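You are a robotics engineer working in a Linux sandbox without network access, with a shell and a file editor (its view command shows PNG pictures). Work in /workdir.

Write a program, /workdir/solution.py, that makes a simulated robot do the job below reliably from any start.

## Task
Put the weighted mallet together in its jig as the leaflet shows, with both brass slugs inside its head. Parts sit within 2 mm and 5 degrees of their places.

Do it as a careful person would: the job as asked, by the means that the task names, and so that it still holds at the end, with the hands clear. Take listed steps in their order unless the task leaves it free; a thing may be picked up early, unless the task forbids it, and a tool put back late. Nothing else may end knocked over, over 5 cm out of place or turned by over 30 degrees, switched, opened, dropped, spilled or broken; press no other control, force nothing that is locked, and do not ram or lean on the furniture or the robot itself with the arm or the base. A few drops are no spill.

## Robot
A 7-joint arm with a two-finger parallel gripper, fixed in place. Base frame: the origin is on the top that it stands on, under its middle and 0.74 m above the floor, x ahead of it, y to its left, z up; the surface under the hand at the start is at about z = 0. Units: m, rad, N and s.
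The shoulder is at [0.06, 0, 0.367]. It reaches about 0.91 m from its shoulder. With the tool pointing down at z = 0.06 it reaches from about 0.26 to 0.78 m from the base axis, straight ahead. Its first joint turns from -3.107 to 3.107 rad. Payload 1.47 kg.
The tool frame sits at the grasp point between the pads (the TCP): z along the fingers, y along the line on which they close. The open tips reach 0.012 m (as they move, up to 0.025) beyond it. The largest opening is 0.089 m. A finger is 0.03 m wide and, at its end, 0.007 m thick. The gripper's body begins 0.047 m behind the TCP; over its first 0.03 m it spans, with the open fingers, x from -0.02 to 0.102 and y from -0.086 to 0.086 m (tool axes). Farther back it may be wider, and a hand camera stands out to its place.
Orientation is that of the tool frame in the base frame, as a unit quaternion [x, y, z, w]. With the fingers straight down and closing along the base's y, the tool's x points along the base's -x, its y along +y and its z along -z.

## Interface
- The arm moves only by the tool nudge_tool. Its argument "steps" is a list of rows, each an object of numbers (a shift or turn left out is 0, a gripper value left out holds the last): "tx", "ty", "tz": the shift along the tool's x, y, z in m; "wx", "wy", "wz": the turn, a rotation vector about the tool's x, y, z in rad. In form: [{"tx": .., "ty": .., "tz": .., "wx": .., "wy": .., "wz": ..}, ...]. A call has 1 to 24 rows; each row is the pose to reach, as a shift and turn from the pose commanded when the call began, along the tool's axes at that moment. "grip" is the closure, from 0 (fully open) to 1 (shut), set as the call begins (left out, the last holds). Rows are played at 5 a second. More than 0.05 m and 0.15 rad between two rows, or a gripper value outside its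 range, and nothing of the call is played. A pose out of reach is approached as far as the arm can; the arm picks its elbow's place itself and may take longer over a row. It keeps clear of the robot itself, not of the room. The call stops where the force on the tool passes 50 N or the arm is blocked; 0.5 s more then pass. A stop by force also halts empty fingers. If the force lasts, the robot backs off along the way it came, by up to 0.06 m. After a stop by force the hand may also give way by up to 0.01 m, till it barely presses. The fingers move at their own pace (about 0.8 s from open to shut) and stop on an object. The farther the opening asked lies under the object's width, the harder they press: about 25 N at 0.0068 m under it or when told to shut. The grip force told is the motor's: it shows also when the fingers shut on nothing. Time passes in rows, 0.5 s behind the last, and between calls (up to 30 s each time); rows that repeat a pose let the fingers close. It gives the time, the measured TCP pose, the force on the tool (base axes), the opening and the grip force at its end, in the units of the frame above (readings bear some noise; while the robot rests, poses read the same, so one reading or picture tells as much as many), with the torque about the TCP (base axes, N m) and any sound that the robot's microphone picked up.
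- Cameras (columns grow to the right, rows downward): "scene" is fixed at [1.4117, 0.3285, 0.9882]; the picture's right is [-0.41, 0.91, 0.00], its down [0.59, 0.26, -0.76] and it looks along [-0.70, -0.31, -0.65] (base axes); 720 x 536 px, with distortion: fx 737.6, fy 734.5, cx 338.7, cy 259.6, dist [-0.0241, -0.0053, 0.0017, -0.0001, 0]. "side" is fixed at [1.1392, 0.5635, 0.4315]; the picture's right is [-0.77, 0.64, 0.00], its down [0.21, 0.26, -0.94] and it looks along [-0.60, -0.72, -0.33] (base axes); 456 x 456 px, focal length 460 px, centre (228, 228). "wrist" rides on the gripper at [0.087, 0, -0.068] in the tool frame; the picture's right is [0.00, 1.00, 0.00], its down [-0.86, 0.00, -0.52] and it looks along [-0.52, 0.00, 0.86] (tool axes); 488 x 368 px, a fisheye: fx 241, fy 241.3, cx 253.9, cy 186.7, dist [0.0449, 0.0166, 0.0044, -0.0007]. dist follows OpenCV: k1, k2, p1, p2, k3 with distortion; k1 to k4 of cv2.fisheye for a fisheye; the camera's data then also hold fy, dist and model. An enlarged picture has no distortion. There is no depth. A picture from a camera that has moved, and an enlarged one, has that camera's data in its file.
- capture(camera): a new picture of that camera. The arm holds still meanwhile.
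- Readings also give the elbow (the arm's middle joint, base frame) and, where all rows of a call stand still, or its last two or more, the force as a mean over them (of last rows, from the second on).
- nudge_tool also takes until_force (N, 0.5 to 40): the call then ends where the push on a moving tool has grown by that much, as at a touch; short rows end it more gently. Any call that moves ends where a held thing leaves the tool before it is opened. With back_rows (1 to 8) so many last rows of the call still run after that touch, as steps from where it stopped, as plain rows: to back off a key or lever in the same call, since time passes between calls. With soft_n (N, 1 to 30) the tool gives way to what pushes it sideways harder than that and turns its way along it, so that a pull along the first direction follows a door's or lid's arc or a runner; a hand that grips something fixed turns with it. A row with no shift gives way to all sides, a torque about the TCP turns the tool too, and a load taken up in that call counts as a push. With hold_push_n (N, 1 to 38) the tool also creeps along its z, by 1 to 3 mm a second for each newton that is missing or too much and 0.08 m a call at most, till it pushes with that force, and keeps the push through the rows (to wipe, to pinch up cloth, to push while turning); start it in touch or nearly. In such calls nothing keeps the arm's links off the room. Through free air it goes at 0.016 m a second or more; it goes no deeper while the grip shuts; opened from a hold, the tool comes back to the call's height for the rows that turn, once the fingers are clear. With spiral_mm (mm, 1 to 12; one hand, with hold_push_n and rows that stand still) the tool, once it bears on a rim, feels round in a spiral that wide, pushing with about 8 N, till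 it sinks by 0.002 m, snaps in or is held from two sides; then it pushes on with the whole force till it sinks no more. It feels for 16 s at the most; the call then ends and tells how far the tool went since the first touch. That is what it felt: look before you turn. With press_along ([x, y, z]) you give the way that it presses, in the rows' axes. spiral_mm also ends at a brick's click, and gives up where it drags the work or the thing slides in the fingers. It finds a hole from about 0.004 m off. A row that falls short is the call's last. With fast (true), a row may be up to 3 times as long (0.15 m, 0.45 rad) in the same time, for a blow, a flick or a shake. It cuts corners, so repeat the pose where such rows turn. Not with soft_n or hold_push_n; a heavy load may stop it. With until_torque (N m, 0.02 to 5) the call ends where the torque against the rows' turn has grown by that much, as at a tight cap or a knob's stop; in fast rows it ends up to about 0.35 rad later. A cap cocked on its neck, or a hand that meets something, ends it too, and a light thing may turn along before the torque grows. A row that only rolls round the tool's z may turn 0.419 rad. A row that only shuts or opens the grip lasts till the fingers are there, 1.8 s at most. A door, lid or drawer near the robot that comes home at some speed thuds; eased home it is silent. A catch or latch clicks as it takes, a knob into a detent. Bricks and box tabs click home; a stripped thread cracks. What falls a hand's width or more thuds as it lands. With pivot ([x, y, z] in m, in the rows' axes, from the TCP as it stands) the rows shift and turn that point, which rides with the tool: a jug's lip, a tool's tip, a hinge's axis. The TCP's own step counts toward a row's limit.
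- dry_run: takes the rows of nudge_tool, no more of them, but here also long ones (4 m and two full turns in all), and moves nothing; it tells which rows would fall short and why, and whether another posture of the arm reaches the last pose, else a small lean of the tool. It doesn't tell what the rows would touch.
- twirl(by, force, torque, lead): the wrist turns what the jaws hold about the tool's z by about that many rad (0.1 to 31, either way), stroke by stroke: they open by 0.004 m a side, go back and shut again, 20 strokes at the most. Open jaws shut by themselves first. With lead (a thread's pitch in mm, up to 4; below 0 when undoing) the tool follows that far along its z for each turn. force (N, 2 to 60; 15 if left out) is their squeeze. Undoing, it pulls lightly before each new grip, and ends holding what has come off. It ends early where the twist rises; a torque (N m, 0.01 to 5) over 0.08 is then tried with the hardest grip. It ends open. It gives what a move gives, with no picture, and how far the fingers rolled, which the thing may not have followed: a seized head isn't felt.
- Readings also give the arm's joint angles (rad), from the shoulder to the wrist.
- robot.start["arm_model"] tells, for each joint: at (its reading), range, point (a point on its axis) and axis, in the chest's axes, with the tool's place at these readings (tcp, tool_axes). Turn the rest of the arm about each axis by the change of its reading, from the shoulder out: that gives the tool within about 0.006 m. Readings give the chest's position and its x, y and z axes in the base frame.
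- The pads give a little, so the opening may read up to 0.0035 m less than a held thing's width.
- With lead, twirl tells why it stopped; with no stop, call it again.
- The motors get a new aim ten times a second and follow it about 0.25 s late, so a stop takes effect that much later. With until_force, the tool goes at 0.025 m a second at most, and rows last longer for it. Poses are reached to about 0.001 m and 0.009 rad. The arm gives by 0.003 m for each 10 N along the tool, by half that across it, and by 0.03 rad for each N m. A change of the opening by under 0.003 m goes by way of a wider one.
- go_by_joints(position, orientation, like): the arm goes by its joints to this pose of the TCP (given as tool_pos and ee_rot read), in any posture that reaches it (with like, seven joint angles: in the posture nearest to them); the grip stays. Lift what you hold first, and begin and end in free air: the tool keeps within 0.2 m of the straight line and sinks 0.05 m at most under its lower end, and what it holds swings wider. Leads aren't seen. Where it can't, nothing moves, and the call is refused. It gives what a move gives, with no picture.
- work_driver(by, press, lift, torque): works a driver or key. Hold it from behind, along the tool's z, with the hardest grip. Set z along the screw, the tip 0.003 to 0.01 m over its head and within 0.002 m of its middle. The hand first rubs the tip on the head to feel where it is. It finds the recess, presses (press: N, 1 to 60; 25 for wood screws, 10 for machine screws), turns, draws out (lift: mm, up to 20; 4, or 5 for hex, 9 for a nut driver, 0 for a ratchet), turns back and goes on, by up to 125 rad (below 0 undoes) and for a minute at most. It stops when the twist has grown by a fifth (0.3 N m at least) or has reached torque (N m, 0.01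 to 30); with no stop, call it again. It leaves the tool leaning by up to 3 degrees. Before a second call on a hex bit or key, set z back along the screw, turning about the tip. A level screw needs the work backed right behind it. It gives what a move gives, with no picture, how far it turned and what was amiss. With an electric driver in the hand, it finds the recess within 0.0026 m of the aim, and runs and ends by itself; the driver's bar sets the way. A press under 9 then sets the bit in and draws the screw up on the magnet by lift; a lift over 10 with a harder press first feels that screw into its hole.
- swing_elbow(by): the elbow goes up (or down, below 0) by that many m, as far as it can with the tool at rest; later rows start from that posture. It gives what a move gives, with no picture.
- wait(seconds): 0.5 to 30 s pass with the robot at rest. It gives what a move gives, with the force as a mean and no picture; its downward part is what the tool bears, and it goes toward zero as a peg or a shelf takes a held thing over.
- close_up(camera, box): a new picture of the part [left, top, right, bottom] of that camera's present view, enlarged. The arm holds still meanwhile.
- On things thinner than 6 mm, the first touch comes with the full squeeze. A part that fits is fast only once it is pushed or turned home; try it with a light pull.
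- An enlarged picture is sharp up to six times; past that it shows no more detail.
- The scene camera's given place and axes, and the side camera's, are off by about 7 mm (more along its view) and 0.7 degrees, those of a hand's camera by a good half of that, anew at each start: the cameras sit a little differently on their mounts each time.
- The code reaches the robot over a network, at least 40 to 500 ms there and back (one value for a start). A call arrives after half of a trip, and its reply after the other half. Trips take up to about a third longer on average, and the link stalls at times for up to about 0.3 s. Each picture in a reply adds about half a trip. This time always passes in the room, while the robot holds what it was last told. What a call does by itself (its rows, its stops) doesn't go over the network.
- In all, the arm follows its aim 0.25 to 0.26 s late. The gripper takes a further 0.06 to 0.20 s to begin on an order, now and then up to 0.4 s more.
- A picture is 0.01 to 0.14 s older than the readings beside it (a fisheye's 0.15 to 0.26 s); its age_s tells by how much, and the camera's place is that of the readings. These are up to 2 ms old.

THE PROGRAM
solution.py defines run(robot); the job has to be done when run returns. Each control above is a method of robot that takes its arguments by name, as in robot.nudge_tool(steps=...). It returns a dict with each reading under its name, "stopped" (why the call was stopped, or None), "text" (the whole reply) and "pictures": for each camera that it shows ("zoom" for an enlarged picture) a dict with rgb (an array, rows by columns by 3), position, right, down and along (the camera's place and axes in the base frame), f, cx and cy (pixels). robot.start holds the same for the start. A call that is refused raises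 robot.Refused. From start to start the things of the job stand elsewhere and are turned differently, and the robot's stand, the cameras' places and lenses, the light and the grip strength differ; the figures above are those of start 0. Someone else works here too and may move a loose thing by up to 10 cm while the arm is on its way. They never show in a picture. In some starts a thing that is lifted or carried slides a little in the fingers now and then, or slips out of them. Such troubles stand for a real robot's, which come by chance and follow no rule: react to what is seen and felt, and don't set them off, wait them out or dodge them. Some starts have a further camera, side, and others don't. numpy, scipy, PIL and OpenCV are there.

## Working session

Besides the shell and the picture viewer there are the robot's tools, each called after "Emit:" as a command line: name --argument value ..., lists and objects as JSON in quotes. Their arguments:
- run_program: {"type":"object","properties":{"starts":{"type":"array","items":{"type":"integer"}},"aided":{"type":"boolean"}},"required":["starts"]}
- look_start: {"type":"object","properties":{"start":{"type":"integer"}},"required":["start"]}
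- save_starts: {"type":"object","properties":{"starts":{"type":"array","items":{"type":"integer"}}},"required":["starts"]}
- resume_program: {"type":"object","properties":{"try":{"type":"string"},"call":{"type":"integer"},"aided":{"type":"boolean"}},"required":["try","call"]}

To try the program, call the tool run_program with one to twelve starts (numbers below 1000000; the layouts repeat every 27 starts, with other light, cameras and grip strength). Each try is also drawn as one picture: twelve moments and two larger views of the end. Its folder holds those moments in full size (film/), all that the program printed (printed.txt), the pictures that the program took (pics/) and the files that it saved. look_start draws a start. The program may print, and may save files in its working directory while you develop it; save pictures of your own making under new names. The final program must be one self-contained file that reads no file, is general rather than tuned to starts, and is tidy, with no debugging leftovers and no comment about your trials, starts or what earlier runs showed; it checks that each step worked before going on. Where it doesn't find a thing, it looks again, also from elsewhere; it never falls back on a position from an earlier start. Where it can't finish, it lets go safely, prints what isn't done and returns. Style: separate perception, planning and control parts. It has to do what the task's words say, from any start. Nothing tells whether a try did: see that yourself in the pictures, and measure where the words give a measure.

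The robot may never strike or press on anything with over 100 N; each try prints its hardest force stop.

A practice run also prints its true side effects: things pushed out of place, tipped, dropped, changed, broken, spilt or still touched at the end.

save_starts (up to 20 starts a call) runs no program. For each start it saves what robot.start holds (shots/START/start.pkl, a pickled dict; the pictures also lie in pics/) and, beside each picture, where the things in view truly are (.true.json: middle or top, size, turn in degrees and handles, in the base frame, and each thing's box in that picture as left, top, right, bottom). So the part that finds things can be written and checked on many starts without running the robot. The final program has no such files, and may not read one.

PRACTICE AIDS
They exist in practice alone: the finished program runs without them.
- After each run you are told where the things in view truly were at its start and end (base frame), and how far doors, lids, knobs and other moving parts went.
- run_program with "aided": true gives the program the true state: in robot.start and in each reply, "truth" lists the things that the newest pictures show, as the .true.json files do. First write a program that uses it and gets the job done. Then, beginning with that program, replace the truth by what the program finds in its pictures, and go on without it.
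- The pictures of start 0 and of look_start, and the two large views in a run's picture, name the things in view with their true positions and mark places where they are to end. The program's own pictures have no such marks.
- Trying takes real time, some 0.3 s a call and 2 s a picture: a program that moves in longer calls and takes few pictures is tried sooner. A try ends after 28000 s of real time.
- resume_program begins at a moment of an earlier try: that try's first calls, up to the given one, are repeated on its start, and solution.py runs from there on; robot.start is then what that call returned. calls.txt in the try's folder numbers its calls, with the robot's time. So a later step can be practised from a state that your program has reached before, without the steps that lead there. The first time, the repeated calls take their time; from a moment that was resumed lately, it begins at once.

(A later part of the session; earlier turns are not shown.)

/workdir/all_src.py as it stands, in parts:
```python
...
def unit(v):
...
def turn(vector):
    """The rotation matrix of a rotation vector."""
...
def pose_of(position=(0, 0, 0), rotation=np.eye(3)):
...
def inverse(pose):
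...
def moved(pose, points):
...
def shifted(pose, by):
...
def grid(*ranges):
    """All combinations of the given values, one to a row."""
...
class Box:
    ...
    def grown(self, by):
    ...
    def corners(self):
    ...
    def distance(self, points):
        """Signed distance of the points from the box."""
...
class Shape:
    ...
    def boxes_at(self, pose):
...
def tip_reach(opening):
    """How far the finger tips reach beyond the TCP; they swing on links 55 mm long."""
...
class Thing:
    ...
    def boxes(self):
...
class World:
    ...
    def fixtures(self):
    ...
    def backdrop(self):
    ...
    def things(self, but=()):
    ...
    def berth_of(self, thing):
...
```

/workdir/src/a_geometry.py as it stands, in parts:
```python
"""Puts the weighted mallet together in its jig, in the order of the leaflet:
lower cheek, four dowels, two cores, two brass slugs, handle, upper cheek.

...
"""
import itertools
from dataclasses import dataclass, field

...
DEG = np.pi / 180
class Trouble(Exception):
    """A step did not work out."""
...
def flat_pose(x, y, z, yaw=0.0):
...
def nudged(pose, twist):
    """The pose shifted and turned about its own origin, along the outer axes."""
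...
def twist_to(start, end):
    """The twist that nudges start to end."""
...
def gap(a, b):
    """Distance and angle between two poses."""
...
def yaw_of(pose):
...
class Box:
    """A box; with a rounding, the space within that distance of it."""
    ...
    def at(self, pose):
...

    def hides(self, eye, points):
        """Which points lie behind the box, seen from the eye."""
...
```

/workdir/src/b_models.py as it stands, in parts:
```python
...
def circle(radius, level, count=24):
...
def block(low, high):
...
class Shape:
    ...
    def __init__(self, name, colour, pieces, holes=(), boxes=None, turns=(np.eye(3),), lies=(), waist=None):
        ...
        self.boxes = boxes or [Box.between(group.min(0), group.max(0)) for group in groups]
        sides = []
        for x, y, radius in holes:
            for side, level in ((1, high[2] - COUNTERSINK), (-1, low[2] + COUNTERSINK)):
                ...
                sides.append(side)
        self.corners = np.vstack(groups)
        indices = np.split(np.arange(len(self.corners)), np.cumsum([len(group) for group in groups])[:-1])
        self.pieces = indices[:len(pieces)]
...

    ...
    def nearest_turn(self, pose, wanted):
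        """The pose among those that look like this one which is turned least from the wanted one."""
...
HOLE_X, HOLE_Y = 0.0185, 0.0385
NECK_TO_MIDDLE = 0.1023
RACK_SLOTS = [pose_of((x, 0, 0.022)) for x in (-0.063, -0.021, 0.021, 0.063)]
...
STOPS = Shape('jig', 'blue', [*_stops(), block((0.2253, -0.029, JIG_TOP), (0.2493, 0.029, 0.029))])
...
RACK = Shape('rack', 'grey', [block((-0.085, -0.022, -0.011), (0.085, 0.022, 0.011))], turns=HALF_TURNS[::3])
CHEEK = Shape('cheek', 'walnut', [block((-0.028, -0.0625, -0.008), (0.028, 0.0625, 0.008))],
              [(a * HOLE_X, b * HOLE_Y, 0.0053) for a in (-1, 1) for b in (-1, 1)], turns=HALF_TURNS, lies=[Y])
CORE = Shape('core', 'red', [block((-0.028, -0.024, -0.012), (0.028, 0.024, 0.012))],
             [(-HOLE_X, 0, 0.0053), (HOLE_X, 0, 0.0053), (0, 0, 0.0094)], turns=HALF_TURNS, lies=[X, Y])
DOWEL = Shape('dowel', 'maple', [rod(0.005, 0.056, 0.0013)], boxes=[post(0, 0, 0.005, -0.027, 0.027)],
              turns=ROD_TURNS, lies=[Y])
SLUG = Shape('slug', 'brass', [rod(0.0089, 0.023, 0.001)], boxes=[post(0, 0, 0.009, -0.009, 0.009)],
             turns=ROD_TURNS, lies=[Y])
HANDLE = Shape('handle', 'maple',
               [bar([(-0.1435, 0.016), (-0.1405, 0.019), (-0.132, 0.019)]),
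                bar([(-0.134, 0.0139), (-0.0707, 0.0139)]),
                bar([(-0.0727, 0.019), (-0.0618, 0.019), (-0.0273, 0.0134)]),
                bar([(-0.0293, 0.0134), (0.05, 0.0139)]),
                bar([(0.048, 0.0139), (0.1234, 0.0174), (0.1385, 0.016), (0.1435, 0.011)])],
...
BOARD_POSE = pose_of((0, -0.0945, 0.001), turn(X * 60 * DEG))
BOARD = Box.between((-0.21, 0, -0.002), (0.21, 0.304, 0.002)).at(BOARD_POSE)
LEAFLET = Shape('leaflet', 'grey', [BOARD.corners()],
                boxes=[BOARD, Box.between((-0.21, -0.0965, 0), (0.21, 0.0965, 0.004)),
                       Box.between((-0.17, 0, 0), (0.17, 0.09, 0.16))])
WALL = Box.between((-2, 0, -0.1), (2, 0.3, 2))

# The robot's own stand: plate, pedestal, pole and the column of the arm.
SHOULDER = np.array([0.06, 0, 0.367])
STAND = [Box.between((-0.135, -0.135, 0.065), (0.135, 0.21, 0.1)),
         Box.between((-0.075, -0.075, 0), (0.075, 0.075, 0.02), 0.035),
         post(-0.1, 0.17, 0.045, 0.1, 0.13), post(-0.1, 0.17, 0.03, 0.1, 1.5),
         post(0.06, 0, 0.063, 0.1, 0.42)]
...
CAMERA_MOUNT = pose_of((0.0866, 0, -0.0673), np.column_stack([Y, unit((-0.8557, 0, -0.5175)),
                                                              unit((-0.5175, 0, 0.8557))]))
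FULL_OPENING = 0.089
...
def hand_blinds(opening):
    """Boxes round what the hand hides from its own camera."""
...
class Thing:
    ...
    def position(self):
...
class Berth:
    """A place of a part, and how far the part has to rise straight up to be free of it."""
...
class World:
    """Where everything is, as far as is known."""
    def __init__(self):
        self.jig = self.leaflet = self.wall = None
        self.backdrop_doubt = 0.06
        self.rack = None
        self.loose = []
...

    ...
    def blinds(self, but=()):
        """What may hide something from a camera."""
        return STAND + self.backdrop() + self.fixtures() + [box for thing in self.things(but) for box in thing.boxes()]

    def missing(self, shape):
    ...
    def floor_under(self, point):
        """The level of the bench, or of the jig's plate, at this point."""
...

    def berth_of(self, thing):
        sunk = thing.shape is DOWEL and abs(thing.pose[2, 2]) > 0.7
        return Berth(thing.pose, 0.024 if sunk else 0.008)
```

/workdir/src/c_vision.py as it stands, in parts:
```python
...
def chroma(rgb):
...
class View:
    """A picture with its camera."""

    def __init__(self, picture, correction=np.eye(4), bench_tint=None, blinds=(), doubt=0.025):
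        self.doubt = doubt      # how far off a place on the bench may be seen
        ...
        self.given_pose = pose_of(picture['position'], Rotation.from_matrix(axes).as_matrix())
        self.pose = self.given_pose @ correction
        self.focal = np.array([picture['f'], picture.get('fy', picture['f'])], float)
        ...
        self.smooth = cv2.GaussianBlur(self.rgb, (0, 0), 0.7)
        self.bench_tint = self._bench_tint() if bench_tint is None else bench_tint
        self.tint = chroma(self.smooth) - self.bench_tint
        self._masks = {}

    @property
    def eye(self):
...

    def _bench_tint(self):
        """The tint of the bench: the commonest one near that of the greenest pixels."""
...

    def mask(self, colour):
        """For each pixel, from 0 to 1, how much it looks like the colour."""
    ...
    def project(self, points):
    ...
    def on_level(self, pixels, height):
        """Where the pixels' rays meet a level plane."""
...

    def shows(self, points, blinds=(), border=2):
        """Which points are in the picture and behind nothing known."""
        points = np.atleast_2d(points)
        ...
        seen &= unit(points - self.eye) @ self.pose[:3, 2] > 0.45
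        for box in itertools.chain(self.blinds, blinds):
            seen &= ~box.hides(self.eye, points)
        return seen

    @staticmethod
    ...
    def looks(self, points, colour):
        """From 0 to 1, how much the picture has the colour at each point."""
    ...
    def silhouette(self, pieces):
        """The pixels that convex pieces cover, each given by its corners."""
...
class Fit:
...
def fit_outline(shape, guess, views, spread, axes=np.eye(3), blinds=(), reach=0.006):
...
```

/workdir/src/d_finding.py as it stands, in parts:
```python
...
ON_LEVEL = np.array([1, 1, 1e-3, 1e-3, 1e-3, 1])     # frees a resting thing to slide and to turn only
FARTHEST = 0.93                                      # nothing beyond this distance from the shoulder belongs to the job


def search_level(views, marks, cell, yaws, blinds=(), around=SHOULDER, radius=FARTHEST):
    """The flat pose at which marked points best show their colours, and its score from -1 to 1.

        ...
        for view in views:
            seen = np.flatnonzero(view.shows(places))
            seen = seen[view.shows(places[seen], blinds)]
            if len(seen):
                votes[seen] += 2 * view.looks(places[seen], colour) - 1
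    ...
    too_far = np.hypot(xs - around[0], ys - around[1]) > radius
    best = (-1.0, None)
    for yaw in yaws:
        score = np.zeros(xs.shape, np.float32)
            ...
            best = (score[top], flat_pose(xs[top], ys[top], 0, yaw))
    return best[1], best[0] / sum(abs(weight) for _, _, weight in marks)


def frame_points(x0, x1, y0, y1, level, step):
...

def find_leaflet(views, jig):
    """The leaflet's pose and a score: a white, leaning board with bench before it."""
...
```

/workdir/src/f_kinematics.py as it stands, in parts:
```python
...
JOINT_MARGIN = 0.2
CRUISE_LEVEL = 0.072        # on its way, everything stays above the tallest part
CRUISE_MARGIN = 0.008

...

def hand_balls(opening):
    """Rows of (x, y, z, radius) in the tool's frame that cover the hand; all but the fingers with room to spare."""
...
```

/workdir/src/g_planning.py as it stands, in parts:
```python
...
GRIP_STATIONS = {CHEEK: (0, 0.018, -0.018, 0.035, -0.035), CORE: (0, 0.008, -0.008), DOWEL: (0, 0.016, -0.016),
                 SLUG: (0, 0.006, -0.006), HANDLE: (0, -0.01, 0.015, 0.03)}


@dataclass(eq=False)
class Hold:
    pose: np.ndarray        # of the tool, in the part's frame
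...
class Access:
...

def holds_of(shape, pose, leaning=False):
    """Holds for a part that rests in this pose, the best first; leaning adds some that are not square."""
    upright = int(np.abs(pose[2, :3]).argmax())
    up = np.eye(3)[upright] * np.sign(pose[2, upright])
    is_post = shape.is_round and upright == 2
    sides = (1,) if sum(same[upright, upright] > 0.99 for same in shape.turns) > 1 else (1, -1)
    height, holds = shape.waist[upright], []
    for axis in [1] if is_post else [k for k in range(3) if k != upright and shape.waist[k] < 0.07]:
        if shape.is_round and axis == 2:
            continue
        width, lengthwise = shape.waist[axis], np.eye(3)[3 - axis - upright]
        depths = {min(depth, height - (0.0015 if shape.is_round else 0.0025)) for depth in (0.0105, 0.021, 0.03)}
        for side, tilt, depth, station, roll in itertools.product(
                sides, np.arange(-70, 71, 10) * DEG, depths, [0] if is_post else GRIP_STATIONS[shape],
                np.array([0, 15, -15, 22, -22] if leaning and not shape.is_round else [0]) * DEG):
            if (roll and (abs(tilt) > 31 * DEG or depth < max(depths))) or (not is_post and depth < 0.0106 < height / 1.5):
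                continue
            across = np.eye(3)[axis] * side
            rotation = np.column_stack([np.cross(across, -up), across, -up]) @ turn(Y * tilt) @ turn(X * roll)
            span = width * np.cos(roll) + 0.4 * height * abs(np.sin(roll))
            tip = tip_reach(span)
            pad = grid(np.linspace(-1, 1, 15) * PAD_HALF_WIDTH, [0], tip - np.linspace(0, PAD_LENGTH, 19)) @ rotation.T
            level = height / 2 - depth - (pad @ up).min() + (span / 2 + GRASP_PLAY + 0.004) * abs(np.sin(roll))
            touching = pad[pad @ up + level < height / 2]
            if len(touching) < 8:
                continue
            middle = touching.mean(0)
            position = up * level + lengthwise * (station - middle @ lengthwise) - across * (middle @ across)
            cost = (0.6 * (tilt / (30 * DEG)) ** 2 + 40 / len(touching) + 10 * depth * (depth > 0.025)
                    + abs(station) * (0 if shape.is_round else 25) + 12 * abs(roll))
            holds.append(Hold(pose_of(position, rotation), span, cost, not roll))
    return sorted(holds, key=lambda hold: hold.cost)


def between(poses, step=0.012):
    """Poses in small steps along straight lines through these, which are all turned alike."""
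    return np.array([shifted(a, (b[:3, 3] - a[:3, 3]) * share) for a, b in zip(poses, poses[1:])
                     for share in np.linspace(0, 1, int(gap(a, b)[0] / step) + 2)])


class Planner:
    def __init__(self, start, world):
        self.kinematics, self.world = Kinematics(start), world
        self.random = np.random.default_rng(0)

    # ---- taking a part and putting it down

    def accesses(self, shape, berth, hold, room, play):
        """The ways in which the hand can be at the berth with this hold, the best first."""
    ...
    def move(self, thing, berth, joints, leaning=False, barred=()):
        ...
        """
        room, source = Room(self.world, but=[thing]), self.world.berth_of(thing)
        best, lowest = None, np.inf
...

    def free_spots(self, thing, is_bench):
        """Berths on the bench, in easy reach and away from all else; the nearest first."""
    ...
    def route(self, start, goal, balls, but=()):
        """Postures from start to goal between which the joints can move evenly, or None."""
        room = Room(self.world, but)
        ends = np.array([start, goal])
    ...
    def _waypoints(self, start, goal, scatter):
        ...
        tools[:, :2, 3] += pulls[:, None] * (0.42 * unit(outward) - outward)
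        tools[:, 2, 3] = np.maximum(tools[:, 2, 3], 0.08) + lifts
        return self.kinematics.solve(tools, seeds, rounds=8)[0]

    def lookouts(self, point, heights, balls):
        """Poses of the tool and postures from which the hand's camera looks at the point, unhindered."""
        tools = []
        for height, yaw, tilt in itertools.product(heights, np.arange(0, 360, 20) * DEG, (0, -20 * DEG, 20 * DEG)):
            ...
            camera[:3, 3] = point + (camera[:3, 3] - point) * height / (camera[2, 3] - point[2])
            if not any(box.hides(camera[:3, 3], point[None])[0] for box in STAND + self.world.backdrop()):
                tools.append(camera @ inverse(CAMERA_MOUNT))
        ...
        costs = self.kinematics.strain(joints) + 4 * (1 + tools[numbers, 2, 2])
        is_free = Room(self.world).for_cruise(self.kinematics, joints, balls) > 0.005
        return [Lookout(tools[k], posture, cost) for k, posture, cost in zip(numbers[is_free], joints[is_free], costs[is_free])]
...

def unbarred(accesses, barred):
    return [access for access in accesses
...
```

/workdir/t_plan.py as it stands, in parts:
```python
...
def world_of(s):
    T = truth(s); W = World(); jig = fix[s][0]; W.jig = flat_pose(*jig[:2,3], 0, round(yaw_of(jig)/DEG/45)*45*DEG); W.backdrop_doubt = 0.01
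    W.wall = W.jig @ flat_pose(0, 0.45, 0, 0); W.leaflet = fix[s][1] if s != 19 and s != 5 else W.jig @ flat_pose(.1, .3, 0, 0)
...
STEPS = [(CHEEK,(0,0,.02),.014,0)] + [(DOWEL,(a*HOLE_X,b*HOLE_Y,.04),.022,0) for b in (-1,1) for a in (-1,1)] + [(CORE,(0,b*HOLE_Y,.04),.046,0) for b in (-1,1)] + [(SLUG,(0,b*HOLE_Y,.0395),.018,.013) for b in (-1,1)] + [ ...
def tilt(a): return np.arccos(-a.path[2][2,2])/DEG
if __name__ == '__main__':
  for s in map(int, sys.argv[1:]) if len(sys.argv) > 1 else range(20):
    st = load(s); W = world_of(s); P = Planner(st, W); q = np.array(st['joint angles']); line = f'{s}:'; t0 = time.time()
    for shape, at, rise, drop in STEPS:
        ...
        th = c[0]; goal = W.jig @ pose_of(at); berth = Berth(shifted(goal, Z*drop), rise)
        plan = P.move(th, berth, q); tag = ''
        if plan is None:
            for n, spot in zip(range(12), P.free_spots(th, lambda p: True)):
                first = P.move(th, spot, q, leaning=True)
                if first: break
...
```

```bash
cd /workdir && python3 - <<'E'
import re
p='/workdir/src/f_kinematics.py'; s=open(p).read()
i=s.index('def hand_balls')
s=s[:i]+'''def finger_balls(opening):
    """Rows of (x, y, z, radius) in the tool's frame that cover the fingers."""
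    half, tip, share = opening / 2, tip_reach(opening), opening / FULL_OPENING
    knuckle = np.array([0, 0.047 + 0.025 * share, -0.045 - 0.022 * share])
    root = np.array([0, half + 0.008, tip - 0.045])
    finger = balls_of(
        (grid(np.linspace(-0.0115, 0.0115, 5), [half + 0.0035], tip - np.linspace(0.0035, 0.0335, 4)), 0.0035),
        (grid((-PAD_HALF_WIDTH, PAD_HALF_WIDTH), (half, half + PAD_THICKNESS), [tip]), 0),
        (grid([0], [half + 0.007], tip - np.array([0.016, 0.026, 0.036])), 0.0075),
        (np.linspace(root, knuckle, 4), 0.014))
    return np.vstack([finger, finger * (1, -1, 1, 1)])


def balls_of(*groups):
    return np.vstack([np.c_[centres, np.full(len(centres), radius)] for centres, radius in groups])


BODY_BALLS = balls_of(
    (grid([0], (-0.035, -0.012, 0.012, 0.035), [-0.067]), 0.024), (grid([0], (-0.045, 0.045), [-0.08]), 0.023),
    (grid([0], (-0.016, 0.016), (-0.1, -0.135)), 0.042), (grid([-0.04], [0], (-0.095, -0.118)), 0.025),
    ([(0.086, 0, -0.07)], 0.027), ([(0.07, 0, -0.095), (0.05, 0, -0.117)], 0.017))


def hand_balls(opening):
    return np.vstack([finger_balls(opening), BODY_BALLS])


def part_balls(shape, pose):
    """Rows of (x, y, z, radius) that fill a part at this pose."""
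    groups = []
    for box in shape.boxes_at(pose):
        half = box.half + box.rounding
        radius = half.min()
        steps = [np.linspace(radius - h, h - radius, min(int(np.ceil(h / radius)), 6)) for h in half]
        groups.append((moved(box.pose, grid(*steps)), radius))
    return balls_of(*groups)


class Room:
    """Boxes that the robot has to keep clear of."""

    def __init__(self, boxes):
        self.boxes = boxes
        self.bounds = np.array([(box.corners().min(0) - 0.02, box.corners().max(0) + 0.02) for box in boxes])

    @staticmethod
    def of(world, but=()):
        return Room([box.grown(0.002) for box in STAND] + [box.grown(0.001) for box in world.fixtures()]
                    + [box.grown(world.backdrop_doubt) for box in world.backdrop()]
                    + [box.grown(min(thing.doubt, 0.004)) for thing in world.things(but) for box in thing.boxes()])

    def clearance(self, centres, radii, floor=0.0):
        """For each of n sets of m balls: how far, up to 0.02 m, it is from all boxes and from the floor."""
        room = np.minimum(centres[..., 2] - floor - radii, 0.02)
        radii = np.broadcast_to(radii, room.shape)
        lows, highs = (centres - radii[..., None]).min(0), (centres + radii[..., None]).max(0)
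        near = np.all((lows < self.bounds[:, 1:]) & (highs > self.bounds[:, :1]), axis=2)
        for k in np.flatnonzero(near.any(1)):
            some = near[k]
            room[:, some] = np.minimum(room[:, some], self.boxes[k].distance(centres[:, some]) - radii[:, some])
        return room.min(1)

    def for_hand(self, tools, balls, floor=0.0):
        centres = balls[:, :3] @ tools[:, :3, :3].swapaxes(1, 2) + tools[:, None, :3, 3]
        return self.clearance(centres, balls[:, 3], floor)

    def for_arm(self, kinematics, joints):
        return self.clearance(*kinematics.link_balls(joints)[1:], floor=0.005) - 0.003

    def for_cruise(self, kinematics, joints, balls):
        tools, centres, radii = kinematics.link_balls(joints)
        return np.minimum(self.for_hand(tools, balls, CRUISE_LEVEL - CRUISE_MARGIN),
                          self.clearance(centres, radii, 0.015)) - CRUISE_MARGIN
'''
s=s.replace("CRUISE_MARGIN = 0.008","CRUISE_MARGIN = 0.011")
open(p,'w').write(s)

p='/workdir/src/g_planning.py'; s=open(p).read()
a=s.index('def holds_of'); b=s.index('def between')
s=s[:a]+'''def holds_of(shape, pose, leaning=False):
    """Holds for a part that rests in this pose, the best first; leaning adds some that are not square."""
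    upright = int(np.abs(pose[2, :3]).argmax())
    up = np.eye(3)[upright] * np.sign(pose[2, upright])
    is_post = shape.is_round and upright == 2
    axes = [k for k in range(3) if k != upright and shape.waist[k] < 0.07 and not (shape.is_round and k == 2)]
    sides = (1,) if sum(same[upright, upright] > 0.99 for same in shape.turns) > 1 else (1, -1)
    deepest = shape.waist[upright] - (0.0015 if shape.is_round else 0.0025)
    depths = {min(depth, deepest) for depth in ((0.0105, 0.021, 0.032) if is_post else (0.0215,))}
    stances = [(tilt * DEG, 0) for tilt in range(-70, 71, 10)]
    if leaning and not shape.is_round:
        stances += itertools.product((0, -20 * DEG, 20 * DEG), np.array([15, -15, 22, -22]) * DEG)
    holds = [_hold(shape, up, np.eye(3)[axis] * side, *stance, depth, station)
             for axis, side, stance, depth, station in itertools.product(
                 axes[-1:] if is_post else axes, sides, stances, depths,
                 POST_STATIONS if is_post else GRIP_STATIONS[shape])]
    return sorted(filter(None, holds), key=lambda hold: hold.cost)


def _hold(shape, up, across, tilt, roll, depth, station):
    """The hold with the fingers closing along across, and their lowest corner so deep under the part's top."""
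    along = np.abs(np.cross(across, up))
    width, height, length = (abs(shape.waist @ axis) for axis in (across, up, along))
    rotation = np.column_stack([np.cross(across, -up), across, -up]) @ turn(Y * tilt) @ turn(X * roll)
    width = width * np.cos(roll) + 0.4 * height * abs(np.sin(roll))
    tip = tip_reach(width)
    pad = (PAD_POINTS + Z * tip) @ rotation.T
    level = height / 2 - depth - (pad @ up).min() + (width / 2 + GRASP_PLAY + 0.004) * abs(np.sin(roll))
    middle = pad[pad @ up + level < height / 2].mean(0)
    pose = pose_of(up * level + along * (station - middle @ along) - across * (middle @ across), rotation)
    steps = np.linspace(-0.5, 0.5, 29)
    face = (np.outer(steps * shape.size[2], Z) if shape.is_round else
            grid(steps[::2] * min(length, 0.14), steps[::2] * height) @ np.array([along, up]))
    x, _, z = moved(inverse(pose), face).T
    contact = face[(np.abs(x) < PAD_HALF_WIDTH - 0.0025) & (z < tip - 0.0025) & (z > tip - PAD_LENGTH)]
    extent = np.sqrt(12 * contact.var(0).sum()) if len(contact) > 2 else 0
    if extent < 0.005 or np.min([box.distance(moved(pose, BODY_BALLS[:, :3])) for box in shape.boxes] - BODY_BALLS[:, 3]) < 0:
        return None
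    cost = 0.6 * (tilt / (30 * DEG)) ** 2 + 0.008 / extent + 30 * abs(station) + 12 * abs(roll) + 0.3 * (depth > 0.03)
    return Hold(pose, width, cost, not roll)


'''+s[b:]
s=s.replace("""SLUG: (0, 0.006, -0.006), HANDLE: (0, -0.01, 0.015, 0.03)}
""","""SLUG: (0, 0.006, -0.006), HANDLE: (0, -0.01, 0.015, 0.03)}
POST_STATIONS = (0, 0.006, -0.006, 0.012, -0.012)
PAD_POINTS = grid(np.linspace(-PAD_HALF_WIDTH, PAD_HALF_WIDTH, 15), [0], np.linspace(-PAD_LENGTH, 0, 19))
SELF_MARGIN = 0.011     # the robot does not go nearer to its own stand than about this
""")
a=s.index('    def accesses'); b=s.index('    def free_spots')
s=s[:a]+'''    def access(self, shape, berth, hold, room, play, near):
        """The best way for the hand to be at the berth with this hold, coming from the posture near; or None."""
        parts = berth.pose @ np.array(shape.turns)
        tools = parts @ hold.pose
        wrists = tools[:, :3, 3] - 0.247 * tools[:, :3, 2]
        possible = (tools[:, 2, 2] < -0.3) & (np.linalg.norm(wrists - SHOULDER, axis=1) < 0.73)
        possible[possible] = [not self._is_barred(tool) for tool in tools[possible]]
        hand = np.vstack([finger_balls(hold.width), hand_balls(hold.width + 2 * play)])
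        if possible.any():
            possible[possible] = room.for_hand(tools[possible], hand, 0.001) > 0
        if not possible.any():
            return None
        parts, tools = parts[possible], tools[possible]
        numbers, joints = self.kinematics.postures(tools)
        costs = (self.kinematics.strain(joints) + 0.5 * distance_of(near, joints)
                 + self._tightness(tools, hand, room)[numbers])
        loaded = np.vstack([hand_balls(hold.width + 2 * play), part_balls(shape, inverse(hold.pose))])
        paths, best = {}, None
        for k in np.argsort(costs):
            number = numbers[k]
            if best and costs[k] > best.cost - 0.2:
                break
            if number not in paths:
                paths[number] = self._way_out(tools[number], berth.rise, hand, loaded, room)
            hover = None if paths[number] is None else self._follow(paths[number], joints[k], loaded, room)
            if hover is not None:
                cost = (costs[k] + max(np.diff(self.kinematics.strain(np.array([joints[k], hover])))[0], 0)
                        + self._tightness(between(paths[number]), hand, room).max()
                        - self._tightness(tools[[number]], hand, room)[0])
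                if not best or cost < best.cost:
                    best = Access(hold, parts[number], paths[number], hover, cost)
        return best

    def _is_barred(self, tool):
        return any(np.all(np.array(gap(tool, pose)) < (0.006, 8 * DEG)) for pose in self.barred)

    def _tightness(self, tools, hand, room):
        """A cost for coming near to things, and a higher one for coming near to the robot's stand."""
        return (150 * np.maximum(0.004 - room.for_hand(tools, hand, -1), 0)
                + 800 * np.maximum(SELF_MARGIN - self.stand.for_hand(tools, hand, -1), 0))

    def _way_out(self, tool, rise, hand, loaded, room):
        """Hovering pose, entry and berth for the tool; from the entry it goes up or back along the fingers."""
        entry = shifted(tool, Z * rise)
        if room.for_hand(between([tool, entry], 0.005), hand).min() < 0:
            return None
        options = []
        for way in (Z, unit(Z - tool[:3, 2]), -tool[:3, 2]):
            line = np.tile(entry, (22, 1, 1))
            line[:, :3, 3] += np.outer(np.arange(22) * 0.008, way)
            is_open = np.cumprod(room.for_hand(line, loaded) > 0).astype(bool)
            is_free = room.for_hand(line, loaded, CRUISE_LEVEL - CRUISE_MARGIN) > CRUISE_MARGIN + 0.003
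            if np.any(is_open & is_free):
                end = np.argmax(is_open & is_free)
                options.append((self._tightness(line[:end + 1], hand, room).max() + 0.02 * end, line[end]))
            if tool[2, 2] < -0.999:
                break
        return np.array([min(options, key=lambda option: option[0])[1], entry, tool]) if options else None

    def _follow(self, path, joints, loaded, room):
        """The posture at the hovering end of a path, given the one at its berth; None if the arm can't follow."""
        postures, reached = self.kinematics.solve(path, np.tile(joints, (len(path), 1)), rounds=9)
        works = (reached.all() and np.abs(postures - joints).max() < 0.9 and room.for_arm(self.kinematics, postures).min() > 0
                 and room.for_cruise(self.kinematics, postures[:1], loaded)[0] > 0)
        return postures[0] if works else None

    def move(self, thing, berth, leaning=False):
        """The best pair of accesses for taking a thing and putting it down at the berth, or None."""
        room, source = Room.of(self.world, but=[thing]), self.world.berth_of(thing)
        best, lowest = None, np.inf
        for hold in holds_of(thing.shape, thing.pose, leaning):
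            if hold.cost > lowest - 1.5:
                break
            place = self.access(thing.shape, berth, hold, room, RELEASE_PLAY, facing(berth.pose))
            if place and hold.cost + place.cost < lowest:
                pick = self.access(thing.shape, source, hold, room, GRASP_PLAY, place.joints)
                if pick and hold.cost + pick.cost + place.cost < lowest:
                    best, lowest = (pick, place), hold.cost + pick.cost + place.cost
        return best

'''+s[b:]
s=s.replace("Room(self.world, but=[thing])","Room.of(self.world, but=[thing])").replace("Room(self.world, but)","Room.of(self.world, but)").replace("Room(self.world)","Room.of(self.world)")
s=s.replace("""        self.random = np.random.default_rng(0)
""","""        self.stand = Room(STAND)
        self.barred = []        # poses of the tool that have proved to be out of reach
        self.random = np.random.default_rng(0)
""")
a=s.index('def unbarred')
s=s[:a]+'''def facing(pose):
    """A plain posture that is turned towards a place."""
    x, y, _ = pose[:3, 3] - SHOULDER
    return np.array([np.arctan2(y, x), 0.3, 0, 2.2, 0, 0.9, 0])
'''
open(p,'w').write(s)
p='/workdir/t_plan.py'; s=open(p).read()
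s=s.replace("P.move(th, berth, q)","P.move(th, berth)").replace("P.move(th, spot, q, ","P.move(th, spot, ").replace("np.arccos(-a.path[2][2,2])","np.arccos(min(-a.path[2][2,2],1))")
open(p,'w').write(s)
E
export OMP_NUM_THREADS=1; (timeout 570 python3 t_plan.py 0 2 3 4 6 7 8 9 11 > /tmp/p1.txt 2>&1 &  timeout 570 python3 t_plan.py 12 13 14 15 16 17 18 19 > /tmp/p2.txt 2>&1; wait); cat /tmp/p1.txt /tmp/p2.txt
```

```text
0: ch:0/0.1/0.5/11 do:10/0.7/0.1/11 do:10/1.0/0.1/11 do:10/1.2/0.2/11 do:10/1.2/0.1/11 co:0/0.7/0.5/11 co:0/0.2/0.5/11 sl:30/1.0/0.8/11 sl:0/1.0/0.6/11 ha:40/0.9/0.9/12 ch:20/0.7/0.6/21 t 9
2: ch:0/0.9/0.5/11 do:0/0.3/0.1/11 do:0/0.5/0.1/11 do:0/0.6/0.1/11 do:0/0.7/0.1/11 co:40/1.0/1.0/12 co:0/0.5/0.5/21 sl:0/0.1/0.6/11 sl:0/1.0/0.6/11 ha:0/1.3/0.1/11 ch:40/1.2/0.7/12 t 10
3: ch:0/0.2/0.5/21 do:0/1.5/0.1/12 do:0/1.2/0.1/11 do:0/0.9/0.1/11 do:0/0.7/0.3/11 co:0/0.3/0.5/11 co:0/0.2/0.5/11 sl:40/1.0/0.8/11 sl:20/0.9/0.6/11 ha[via0 t22 sq0]:0/0.4/0.6/11 ch:0/0.9/0.5/11 t 19
4: ch:10/0.3/0.6/11 do:20/0.8/0.1/11 do:20/0.9/0.1/11 do:20/1.0/0.1/11 do:20/3.7/0.1/11 co:30/1.1/0.6/12 co:0/0.3/0.5/11 sl:0/0.5/0.6/11 sl:30/0.7/0.7/11 ha:0/1.4/0.5/11 ch:0/0.3/0.5/11 t 54
6: ch:10/0.6/0.6/11 do:20/0.7/0.1/11 do:10/1.3/0.1/11 do:10/1.0/0.1/11 do:10/0.6/0.1/11 co:10/1.1/0.5/11 co:0/0.2/0.5/11 sl:40/0.7/0.8/11 sl:0/0.1/0.6/11 ha:10/0.7/1.1/11 ch:0/0.8/0.5/11 t 14
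7: ch:0/0.5/0.5/11 do:10/1.2/0.1/11 do:10/1.3/0.1/11 do:10/1.4/0.1/11 do:10/1.2/0.1/11 co:30/0.8/0.6/12 co:0/0.7/0.5/11 sl:50/1.1/1.0/23 sl:0/0.4/0.6/21 ha:0/0.7/0.6/11 ch:0/0.6/0.5/11 t 11
8: ch:0/0.2/0.5/11 do:10/0.7/0.1/11 do:10/1.0/0.1/11 do:10/1.2/0.1/11 do:10/1.2/0.1/11 co:20/1.2/0.5/11 co:30/1.3/0.6/22 sl:10/0.9/0.6/11 sl:50/1.5/0.9/22 ha:0/0.5/0.4/31 ch:0/0.3/0.5/11 t 13
9: ch:0/0.2/0.6/11 do:10/0.6/0.1/11 do:10/0.4/0.1/11 do:0/1.3/0.2/11 do:0/0.9/0.4/11 co:0/0.3/0.6/11 co:40/1.3/0.8/11 sl:30/0.7/0.7/11 sl:40/2.1/0.7/12 ha:10/0.5/0.3/11 ch:0/0.3/0.7/11 t 11
11: ch:20/1.1/0.6/21 do:10/0.6/0.1/11 do:10/1.0/0.1/11 do:20/1.1/0.1/11 do:30/1.3/0.1/12 co:0/0.3/1.2/33 co:10/0.3/0.5/12 sl:10/0.4/0.7/11 sl:0/0.4/1.0/11 ha:FAIL[0.45 0.02] ch:30/0.7/0.5/11 t 110
12: ch:20/0.3/1.0/12 do:20/0.5/0.4/11 do:20/0.5/0.7/11 do:10/0.5/0.5/11 do:10/0.5/0.8/11 co:30/0.6/0.9/11 co:20/0.4/0.6/11 sl:40/1.0/5.4/11 sl:30/0.7/0.7/11 ha:10/0.5/2.3/13 ch:20/0.4/1.0/11 t 17
13: ch:10/0.3/1.2/11 do:20/0.6/0.1/11 do:20/0.5/0.1/11 do:10/0.8/0.1/11 do:10/0.5/0.1/11 co:10/0.4/1.3/11 co:10/0.5/0.7/11 sl:10/0.3/1.3/11 sl:20/0.7/0.7/11 ha:20/0.7/1.1/11 ch:10/0.4/1.0/11 t 15
14: ch:10/0.6/0.8/21 do:10/0.9/0.1/11 do:10/0.6/0.6/11 do:10/0.5/0.1/11 do:10/0.5/0.1/11 co:10/0.3/1.0/11 co:0/0.4/1.1/11 sl:10/0.4/1.1/11 sl:20/0.8/0.7/11 ha:20/0.4/0.8/11 ch:10/0.3/0.9/11 t 10
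15: ch:0/0.4/0.7/11 do:10/1.1/0.1/11 do:10/1.3/0.1/11 do:10/1.4/0.1/11 do:10/1.4/0.1/11 co:10/0.5/1.1/11 co:30/0.7/0.7/12 sl:0/0.2/1.1/11 sl:40/1.3/0.7/11 ha:10/0.8/0.7/11 ch:0/0.2/0.8/11 t 9
16: ch:0/0.2/0.5/11 do:10/1.2/0.1/11 do:20/0.7/0.1/11 do:20/0.9/0.2/11 do:20/1.0/0.1/11 co:30/1.0/0.6/12 co:0/1.1/0.5/11 sl:20/0.9/0.6/11 sl:20/0.6/0.7/11 ha:30/0.6/1.1/22 ch:0/0.3/0.5/11 t 30
17: ch:50/1.5/0.8/11 do:20/0.7/0.1/11 do:10/1.4/0.1/11 do:10/1.4/0.1/11 do:10/1.2/0.1/11 co:50/2.0/0.8/13 co:0/0.9/0.5/21 sl:0/0.5/0.6/11 sl:0/0.5/0.7/11 ha:0/1.4/0.7/11 ch:0/0.2/0.5/11 t 25
18: ch:30/1.2/0.6/22 do:10/1.3/0.1/11 do:10/1.2/0.1/11 do:10/1.1/0.1/11 do:10/0.8/0.1/11 co:30/1.0/0.7/12 co:0/0.8/0.6/11 sl:0/0.5/0.6/11 sl:30/0.8/0.7/11 ha:0/0.6/0.8/11 ch:0/0.2/0.5/11 t 8
19: ch:0/0.3/0.5/11 do:30/1.0/0.2/11 do:30/0.8/0.2/11 do:20/1.0/0.1/11 do:10/1.5/0.1/11 co:30/1.0/0.6/12 co:30/0.8/0.6/22 sl:0/0.3/0.6/11 sl:0/0.7/0.6/11 ha:0/0.3/0.5/11 ch:0/0.5/0.5/11 t 25
```

```bash
cd /workdir && python3 - <<'E'
p='/workdir/src/g_planning.py'; s=open(p).read()
s=s.replace("if is_post else (0.0215,))}","if is_post else (0.0105, 0.0215))}")
s=s.replace("""    cost = 0.6 * (tilt / (30 * DEG)) ** 2 + 0.008 / extent + 30 * abs(station) + 12 * abs(roll) + 0.3 * (depth > 0.03)
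""","""    cost = (0.6 * (tilt / (30 * DEG)) ** 2 + 0.008 / extent + 30 * abs(station) + 12 * abs(roll)
            + 0.3 * (depth > 0.03) + 1.0 * (depth < 0.011 and not shape.is_round))
""")
open(p,'w').write(s)
E
export OMP_NUM_THREADS=1; timeout 570 python3 t_plan.py 11; cat runs/007_start0/calls.txt | head -30; grep -h -i -m5 "stop" runs/00*/printed.txt | cut -c1-400 | head; ls runs/007_start0 runs/007_start0/pics | head -40; cat $(ls runs/007_start0/pics/*zoom*.json | head -1)
```

```text
11: ch:20/1.1/0.6/21 do:10/0.6/0.1/11 do:10/1.0/0.1/11 do:20/1.1/0.1/11 do:30/1.3/0.1/12 co:0/0.3/1.2/33 co:10/0.3/0.5/12 sl:10/0.4/0.7/11 sl:0/0.4/1.0/11 ha:10/0.8/0.5/11 ch:30/0.7/0.5/11 t 17
1 1.1 s go_by_joints
2 2.8 s nudge_tool
3 4.2 s nudge_tool
4 11.3 s go_by_joints
5 12.7 s nudge_tool
6 12.9 s close_up
7 13.1 s close_up
8 14.4 s nudge_tool
9 14.5 s close_up
10 16.8 s nudge_tool
11 16.9 s close_up
12 17.1 s close_up
13 17.2 s close_up
14 18.1 s nudge_tool
15 18.2 s close_up
16 18.4 s close_up
17 19.3 s nudge_tool
18 20.4 s nudge_tool
19 23.0 s go_by_joints
20 25.0 s nudge_tool
21 25.1 s capture
22 25.3 s close_up
23 25.7 s close_up
24 28.6 s nudge_tool
25 28.7 s capture
26 28.9 s close_up
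27 29.0 s close_up
28 31.9 s nudge_tool
29 38.0 s go_by_joints
30 40.1 s nudge_tool
stopped None
{'stopped': None, '2.14 times; it has an f, cx and cy of its own': '', 'truth': [{'name': 'mallet cheek', 'centre': [0.536, -0.022, 0.008], 'size': [0.056, 0.125, 0.016], 'yaw': 62.0, 'tilt': 0, 'foot_top_z': [0.0, 0.016]}, {'name': 'mallet cheek', 'centre': [0.807, -0.136, 0.008], 'size': [0.056, 0.125, 0.016], 'yaw': 98.0, 'tilt': 0, 'foot_top_z': [0.0, 0.016]}, {'name': 'mallet core', 'centre':
['stopped', 'text', 'time', 'tool_pos', 'ee_rot', 'ft_force', 'torque', 'gripper_width', 'grip_force', 'joint angles', 'elbow', "joints allow a turn about the tool's z of", 'chest position', 'chest axes', 'pictures'] []
[0.176, 0.063, 0.03] [ 0.  0. -1.] {'stopped': None, 'text': "would fall short: row 1 (row 1: the arm would meet the robot's body; short by 0.153 m and 0.0 rad; no clear posture reaches the last pose from here)", 'would fall short': "row 1 (row 1: the arm would meet the robot's body; short by 0.153 m and 0.0 rad; no clear posture reaches the last pose from here)", 'pictures': {}} 0.319252014160156
[0.176, 0.063, 0.03] [-0.5    0.    -0.866] {'stopped': None, 'text': "would fall short: row 1 (row 1: the arm would meet the robot's body; short by 0.094 m and 0.175 rad; no clear posture reaches the last pose from here)", 'would fall short': "row 1 (row 1: the arm would meet the robot's body; short by 0.094 m and 0.175 rad; no clear posture reaches the last pose from here)", 'pictures': {}} 0.32
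[0.176, 0.063, 0.03] [ 0.5    0.    -0.866] {'stopped': None, 'text': "would fall short: row 1 (row 1: the arm would meet the robot's body; short by 0.186 m and 0.314 rad; no clear posture reaches the last pose from here)", 'would fall short': "row 1 (row 1: the arm would meet the robot's body; short by 0.186 m and 0.314 rad; no clear posture reaches the last pose from here)", 'pictures': {}} 0.40
[0.176, 0.063, 0.03] [-0.766   0.     -0.6428] {'stopped': None, 'text': "would fall short: row 1 (row 1: the arm would meet the robot's body; short by 0.094 m and 0.262 rad; no clear posture reaches the last pose from here; it does with the tool turned by [0.017, 0.436, -0.279] rad about the base axes)", 'would fall short': "row 1 (row 1: the arm would meet the robot's body; short by 0.094 m and 
runs/007_start0:
calls.txt
film
film.png
log.pkl
pics
printed.txt
solution.py

runs/007_start0/pics:
007_zoom.json
007_zoom.png
008_zoom.json
008_zoom.png
010_zoom.json
010_zoom.png
013_zoom.json
013_zoom.png
014_zoom.json
014_zoom.png
015_zoom.json
015_zoom.png
017_zoom.json
017_zoom.png
018_zoom.json
018_zoom.png
024_side.json
024_side.png
025_zoom.json
025_zoom.png
026_zoom.json
026_zoom.png
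029_side.json
029_side.png
030_zoom.json
030_zoom.png
031_zoom.json
031_zoom.png
036_side.json
036_side.png
{"position": [0.6528, -0.2329, 0.1796], "right": [0.6454, 0.7638, -0.0012], "down": [0.4789, -0.4035, 0.7796], "along": [0.595, -0.5038, -0.6263], "f": 205.5, "cx": 244.6, "cy": 269.4, "age_s": 0.218}
```

```bash
cd /workdir && python3 - <<'E'
p='/workdir/src/d_finding.py'; s=open(p).read()
a=s.index('def find_leaflet')
s=s[:a]+'''def find_wall(views, jig):
    """The foot of the wooden wall at which the bench ends, as a pose with y into the wall; or None."""
    def scores(options, before, heights):
        along = np.linspace(-0.9, 0.9, 31)
        marks = np.vstack([grid(along, [-before], [0]), grid(along, [0], heights)])
        poses = np.array([jig @ flat_pose(0, 0, 0, yaw) @ pose_of(Y * distance) for yaw, distance in options])
        points = (marks @ poses[:, :3, :3].swapaxes(1, 2) + poses[:, None, :3, 3]).reshape(-1, 3)
        total = np.zeros(len(poses))
        for view in views:
            bench, wood = ((view.looks(points, colour) * view.shows(points, bare=True)).reshape(len(poses), -1)
                           for colour in ('bench', 'maple'))
            total += (bench[:, :len(along)] * wood[:, len(along):].reshape(len(poses), len(along), -1).min(2)).sum(1)
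        return total, poses

    coarse = grid(np.arange(0, 360, 5) * DEG, np.arange(0.2, 0.9, 0.04))
    total, _ = scores(coarse, 0.05, (0.05, 0.11, 0.17))
    if total.max() < 2:
        return None
    total, poses = scores(coarse[total.argmax()] + grid(np.arange(-8, 9) * DEG, np.arange(-0.06, 0.061, 0.01)),
                          0.03, (0.015, 0.06))
    return poses[total.argmax()]


def find_leaflet(views, jig, wall):
    """The fit of the leaflet: a white board that leans back towards the wall, with bench before it."""
    marks = []
    for up in (0.01, 0.1, 0.2, 0.29):
        marks.append((moved(BOARD_POSE, grid(np.linspace(-0.195, 0.195, 14), [up], [0])), 'paper', 1))
        marks.append((moved(BOARD_POSE, grid((-0.235, 0.235), [up], [0])), 'paper', -0.5))
    marks.append((moved(BOARD_POSE, grid(np.linspace(-0.19, 0.19, 14), [0.335], [0])), 'paper', -1))
    marks.append((grid(np.linspace(-0.19, 0.19, 14), [-0.12], [0]), 'bench', 2))
    yaws = np.arange(0, 360, 5) * DEG if wall is None else yaw_of(wall) + np.arange(-40, 41, 4) * DEG
    fit = Fit(search_level(views, marks, 0.0125, yaws, jig[:3, 3], 0.6))
    for reach in (0.025, 0.012):
        fit = fit_outline(LEAFLET, fit.pose, views, 0.02 * ON_LEVEL * (1, 1, 1, 1, 1, 4), reach=reach)
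    return fit


@dataclass
class Blob:
    """A patch of one colour in a view."""
    mask: np.ndarray
    place: np.ndarray       # on the bench
    area: float             # across the line of sight


def blobs_in(view, shape, world, but=()):
    """The patches that have about the shape's colour and size and belong to nothing known."""
    mask = view.mask(shape.colour)
    if shape is SLUG:
        mask = np.maximum(mask, view.mask('maple') * (view.focal[0] < 400))
    mask = cv2.morphologyEx((mask > 0.55).astype(np.uint8), cv2.MORPH_OPEN, np.ones((3, 3), np.uint8))
    known = [thing for thing in world.things(but) if thing.shape.colour in (shape.colour, 'maple')]
    mask[view.silhouette([box.grown(thing.doubt + 0.001).corners() for thing in known for box in thing.boxes()
                          if view.shows(box.pose[:3, 3], border=-150, bare=True)[0]])] = 0
    _, labels, sizes, centres = cv2.connectedComponentsWithStats(mask, connectivity=4)
    faces, found = np.prod(shape.size) / shape.size, []
    for k in np.flatnonzero(sizes[1:, 4] > 10) + 1:
        place = view.on_level(centres[k], shape.size.min() / 2)[0]
        area = sizes[k, 4] * (np.linalg.norm(place - view.eye) / view.focal[0]) ** 2
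        if (0.25 * faces.min() < area < 1.8 * np.linalg.norm(faces) and world.is_workplace(place)
                and view.shows(place, world.backdrop())[0]):
            found.append(Blob(ndimage.binary_fill_holes(labels == k), place, area))
    return found


def overlap(view, shape, pose, blob, blinds=None):
    """Shared area over joint area of a blob and a shape's silhouette, leaving out what is hidden."""
    drawn = view.silhouette([moved(pose, shape.corners[piece]) for piece in shape.pieces])
    extra = np.argwhere(drawn & ~blob.mask)[:, ::-1]
    missed = len(extra)
    if missed and blinds is not None:
        some = extra[::max(missed // 200, 1)]
        missed *= 0.3 + 0.7 * np.mean(view.shows(view.on_level(some, pose[2, 3]), blinds, border=-1))
    return np.count_nonzero(drawn & blob.mask) / (np.count_nonzero(blob.mask) + missed)


def match_blob(view, shape, blob, world, but=()):
    """The resting pose of the shape that suits a blob best, and a score from 0 to 1."""
    pixels = np.argwhere(blob.mask)[:, ::-1]
    blinds, options = world.blinds(but), []
    for number, rest in enumerate(shape.rests):
        level = world.floor_under(blob.place) - shape.lowest(pose_of(rotation=rest))
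        points = view.on_level(pixels[::max(len(pixels) // 400, 1)], level)[:, :2].astype(np.float32)
        middle, _, angle = cv2.minAreaRect(points)
        yaws = angle + np.arange(0, 360 if shape is HANDLE else 180, 90 if shape.size.max() > 0.1 else 15)
        poses = [flat_pose(*middle, level, yaw * DEG) @ pose_of(rotation=rest)
                 for yaw in ([0] if shape.is_round and not number else yaws)]
        poses.sort(key=lambda pose: -overlap(view, shape, pose, blob))
        if shape is CORE:
            poses[1] = nudged(poses[0], np.r_[0, 0, 0, Z * np.pi / 2])
        for pose in poses[:2 if shape in (CORE, HANDLE) else 1]:
            if overlap(view, shape, pose, blob, blinds) > 0.35:
                fit = fit_resting(shape, pose, [view], 0.008, blinds)
                score = 0.75 * overlap(view, shape, fit.pose, blob, blinds) + 0.25 * fit.support
                options.append((fit.pose, score - 0.03 * (number > 0)))
    return max(options, key=lambda option: option[1], default=(None, 0.0))


def fit_resting(shape, guess, views, reach, blinds):
    """Fits a thing that rests on its support."""
    spin = 1e-3 if shape.is_round and abs(guess[2, 2]) > 0.7 else 15
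    return fit_outline(shape, guess, views, 0.02 * ON_LEVEL * (1, 1, 1, 1, 1, spin), blinds=blinds, reach=reach)


def stands_free(view, place, radius, world):
    """Whether there is bench or jig round a place, as there is round a part of this job."""
    ring = circle(radius + 0.03, 0) + np.r_[place[:2], 0]
    ring = ring[view.shows(ring, world.blinds())]
    on_jig = np.array([world.floor_under(point) > 0 for point in ring])
    return len(ring) > 4 and np.mean((view.looks(ring, 'bench') > 0.5) | on_jig) > 0.55


def spot_rack(view, world):
    """A rough pose of the rack, a grey bar under something like a dowel; or None."""
    top = grid(np.linspace(-0.078, 0.078, 9), (-0.015, 0.015), [0.011])
    around = frame_points(-0.105, 0.105, -0.044, 0.044, 0, 0.035)
    frames = np.array([flat_pose(0, 0, 0.011, yaw) @ pose_of(-slot[:3, 3] * X)
                       for yaw in np.arange(0, 360, 6) * DEG for slot in RACK_SLOTS[:2]])
    offsets = np.vstack([top, around]) @ frames[:, :3, :3].swapaxes(1, 2) + frames[:, None, :3, 3]
    best, highest = None, 0.4
    for blob in blobs_in(view, DOWEL, world):
        foot = view.on_level(np.argwhere(blob.mask)[:, ::-1].mean(0), 0.042)[0] * (1, 1, 0)
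        points = (offsets + foot).reshape(-1, 3)
        seen = view.shows(points, world.backdrop() + world.fixtures()).reshape(len(frames), -1)
        grey, wood, bench = (view.looks(points, colour).reshape(seen.shape) for colour in ('grey', 'maple', 'bench'))
        values = np.c_[np.maximum(grey, 0.7 * wood)[:, :len(top)], bench[:, len(top):]]
        values = np.where(seen, values, 0.55)
        scores = values[:, :len(top)].mean(1) ** 2 * values[:, len(top):].mean(1)
        if scores.max() > highest:
            best, highest = shifted(frames[scores.argmax()], foot), scores.max()
    return best


def presence(view, shape, pose, blinds):
    """The share of a thing's visible part that has its colour, and the share of it that is visible."""
    points = moved(pose, shape.inside)
    seen = view.shows(points, blinds)
    return (np.mean(view.looks(points[seen], shape.colour) > 0.4) if seen.any() else 0.0), seen.mean()


def solve_mount(sightings, jig):
    """The error of the hand camera's mount and the jig's pose, from fits of the jig in several views.

    A sighting holds the camera's given pose, the pose that was taken for it, and the fit.
    """
    seen, weights = [], []
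    for _, taken, fit in sightings:
        swing = np.block([[np.eye(3), np.cross(np.eye(3), taken[:3, 3] - fit.pose[:3, 3])], [np.zeros((3, 3)), np.eye(3)]])
        noise = swing @ np.diag([3e-4] * 3 + [1e-3] * 3) ** 2 @ swing.T
        covariance = np.linalg.inv(fit.information + np.eye(6)) + noise
        seen.append(inverse(taken) @ fit.pose)
        weights.append(np.linalg.cholesky(np.linalg.inv(covariance)).T)

    def poses(values):
        return nudged(np.eye(4), values[:6]), nudged(jig, np.r_[values[6:8], -jig[2, 3], 0, 0, values[8]])

    def misses(values):
        mount, place = poses(values)
        return np.concatenate([weight @ twist_to(place, given @ mount @ local)
                               for (given, _, _), local, weight in zip(sightings, seen, weights)]
                              + [values[:6] / ([0.005] * 3 + [0.008] * 3)])

    solution = least_squares(misses, np.zeros(9), x_scale=1e-3, loss='soft_l1', f_scale=2)
    spread = np.sqrt(np.diag(np.linalg.inv(solution.jac.T @ solution.jac)))
    return *poses(solution.x), np.linalg.norm(spread[6:8])
'''
s=s.replace("def search_level(views, marks, cell, yaws, blinds=(), around=SHOULDER, radius=FARTHEST):","def search_level(views, marks, cell, yaws, around, radius):")
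s=s.replace("best show their colours, and its score from -1 to 1.","best show their colours.")
s=s.replace("""            seen = np.flatnonzero(view.shows(places))
            seen = seen[view.shows(places[seen], blinds)]
""","""            seen = np.flatnonzero(view.shows(places, bare=True))
            seen = seen[view.shows(places[seen])]
""")
s=s.replace("best = (-1.0, None)\n    for yaw in yaws","best = (-np.inf, None)\n    for yaw in yaws")
s=s.replace("    return best[1], best[0] / sum(abs(weight) for _, _, weight in marks)\n","    return best[1]\n")
s=s.replace("FARTHEST = 0.93                                      # nothing beyond this distance from the shoulder belongs to the job\n","")
open(p,'w').write(s)

p='/workdir/src/c_vision.py'; s=open(p).read()
s=s.replace("self.pose = self.given_pose @ correction","self.pose = correction @ self.given_pose")
s=s.replace('''    def shows(self, points, blinds=(), border=2):
        """Which points are in the picture and behind nothing known."""''','''    def shows(self, points, blinds=(), border=2, bare=False):
        """Which points are in the picture and, unless bare, behind neither the robot nor the blinds."""''')
s=s.replace("""        for box in itertools.chain(self.blinds, blinds):
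            seen &= ~box.hides(self.eye, points)
        return seen
""","""        if seen.any() and not bare:
            seen[seen] = ~hidden(self.eye, points[seen], self.blinds + list(blinds))
        return seen
""")
open(p,'w').write(s)

p='/workdir/src/a_geometry.py'; s=open(p).read()
a=s.index('    def hides(self')
s=s[:a].rstrip()+'''


def hidden(eye, points, boxes):
    """Which points lie behind one of the boxes, seen from the eye."""
    result = np.zeros(len(points), bool)
    if not len(boxes):
        return result
    poses, halves = np.array([box.pose for box in boxes]), np.array([box.half + box.rounding for box in boxes])
    distances = np.linalg.norm(points - eye, axis=1)
    rays, middles = (points - eye) / distances[:, None], poses[:, :3, 3] - eye
    aside = np.sum(middles ** 2, axis=1) - np.maximum(rays @ middles.T, 0) ** 2
    ray, box = np.nonzero(aside < np.sum(halves ** 2, axis=1))
    middle = np.einsum('bi,bij->bj', middles, poses[:, :3, :3])[box]
    way = np.einsum('ni,nij->nj', rays[ray], poses[box, :3, :3]) + 1e-12
    a, b = (middle - halves[box]) / way, (middle + halves[box]) / way
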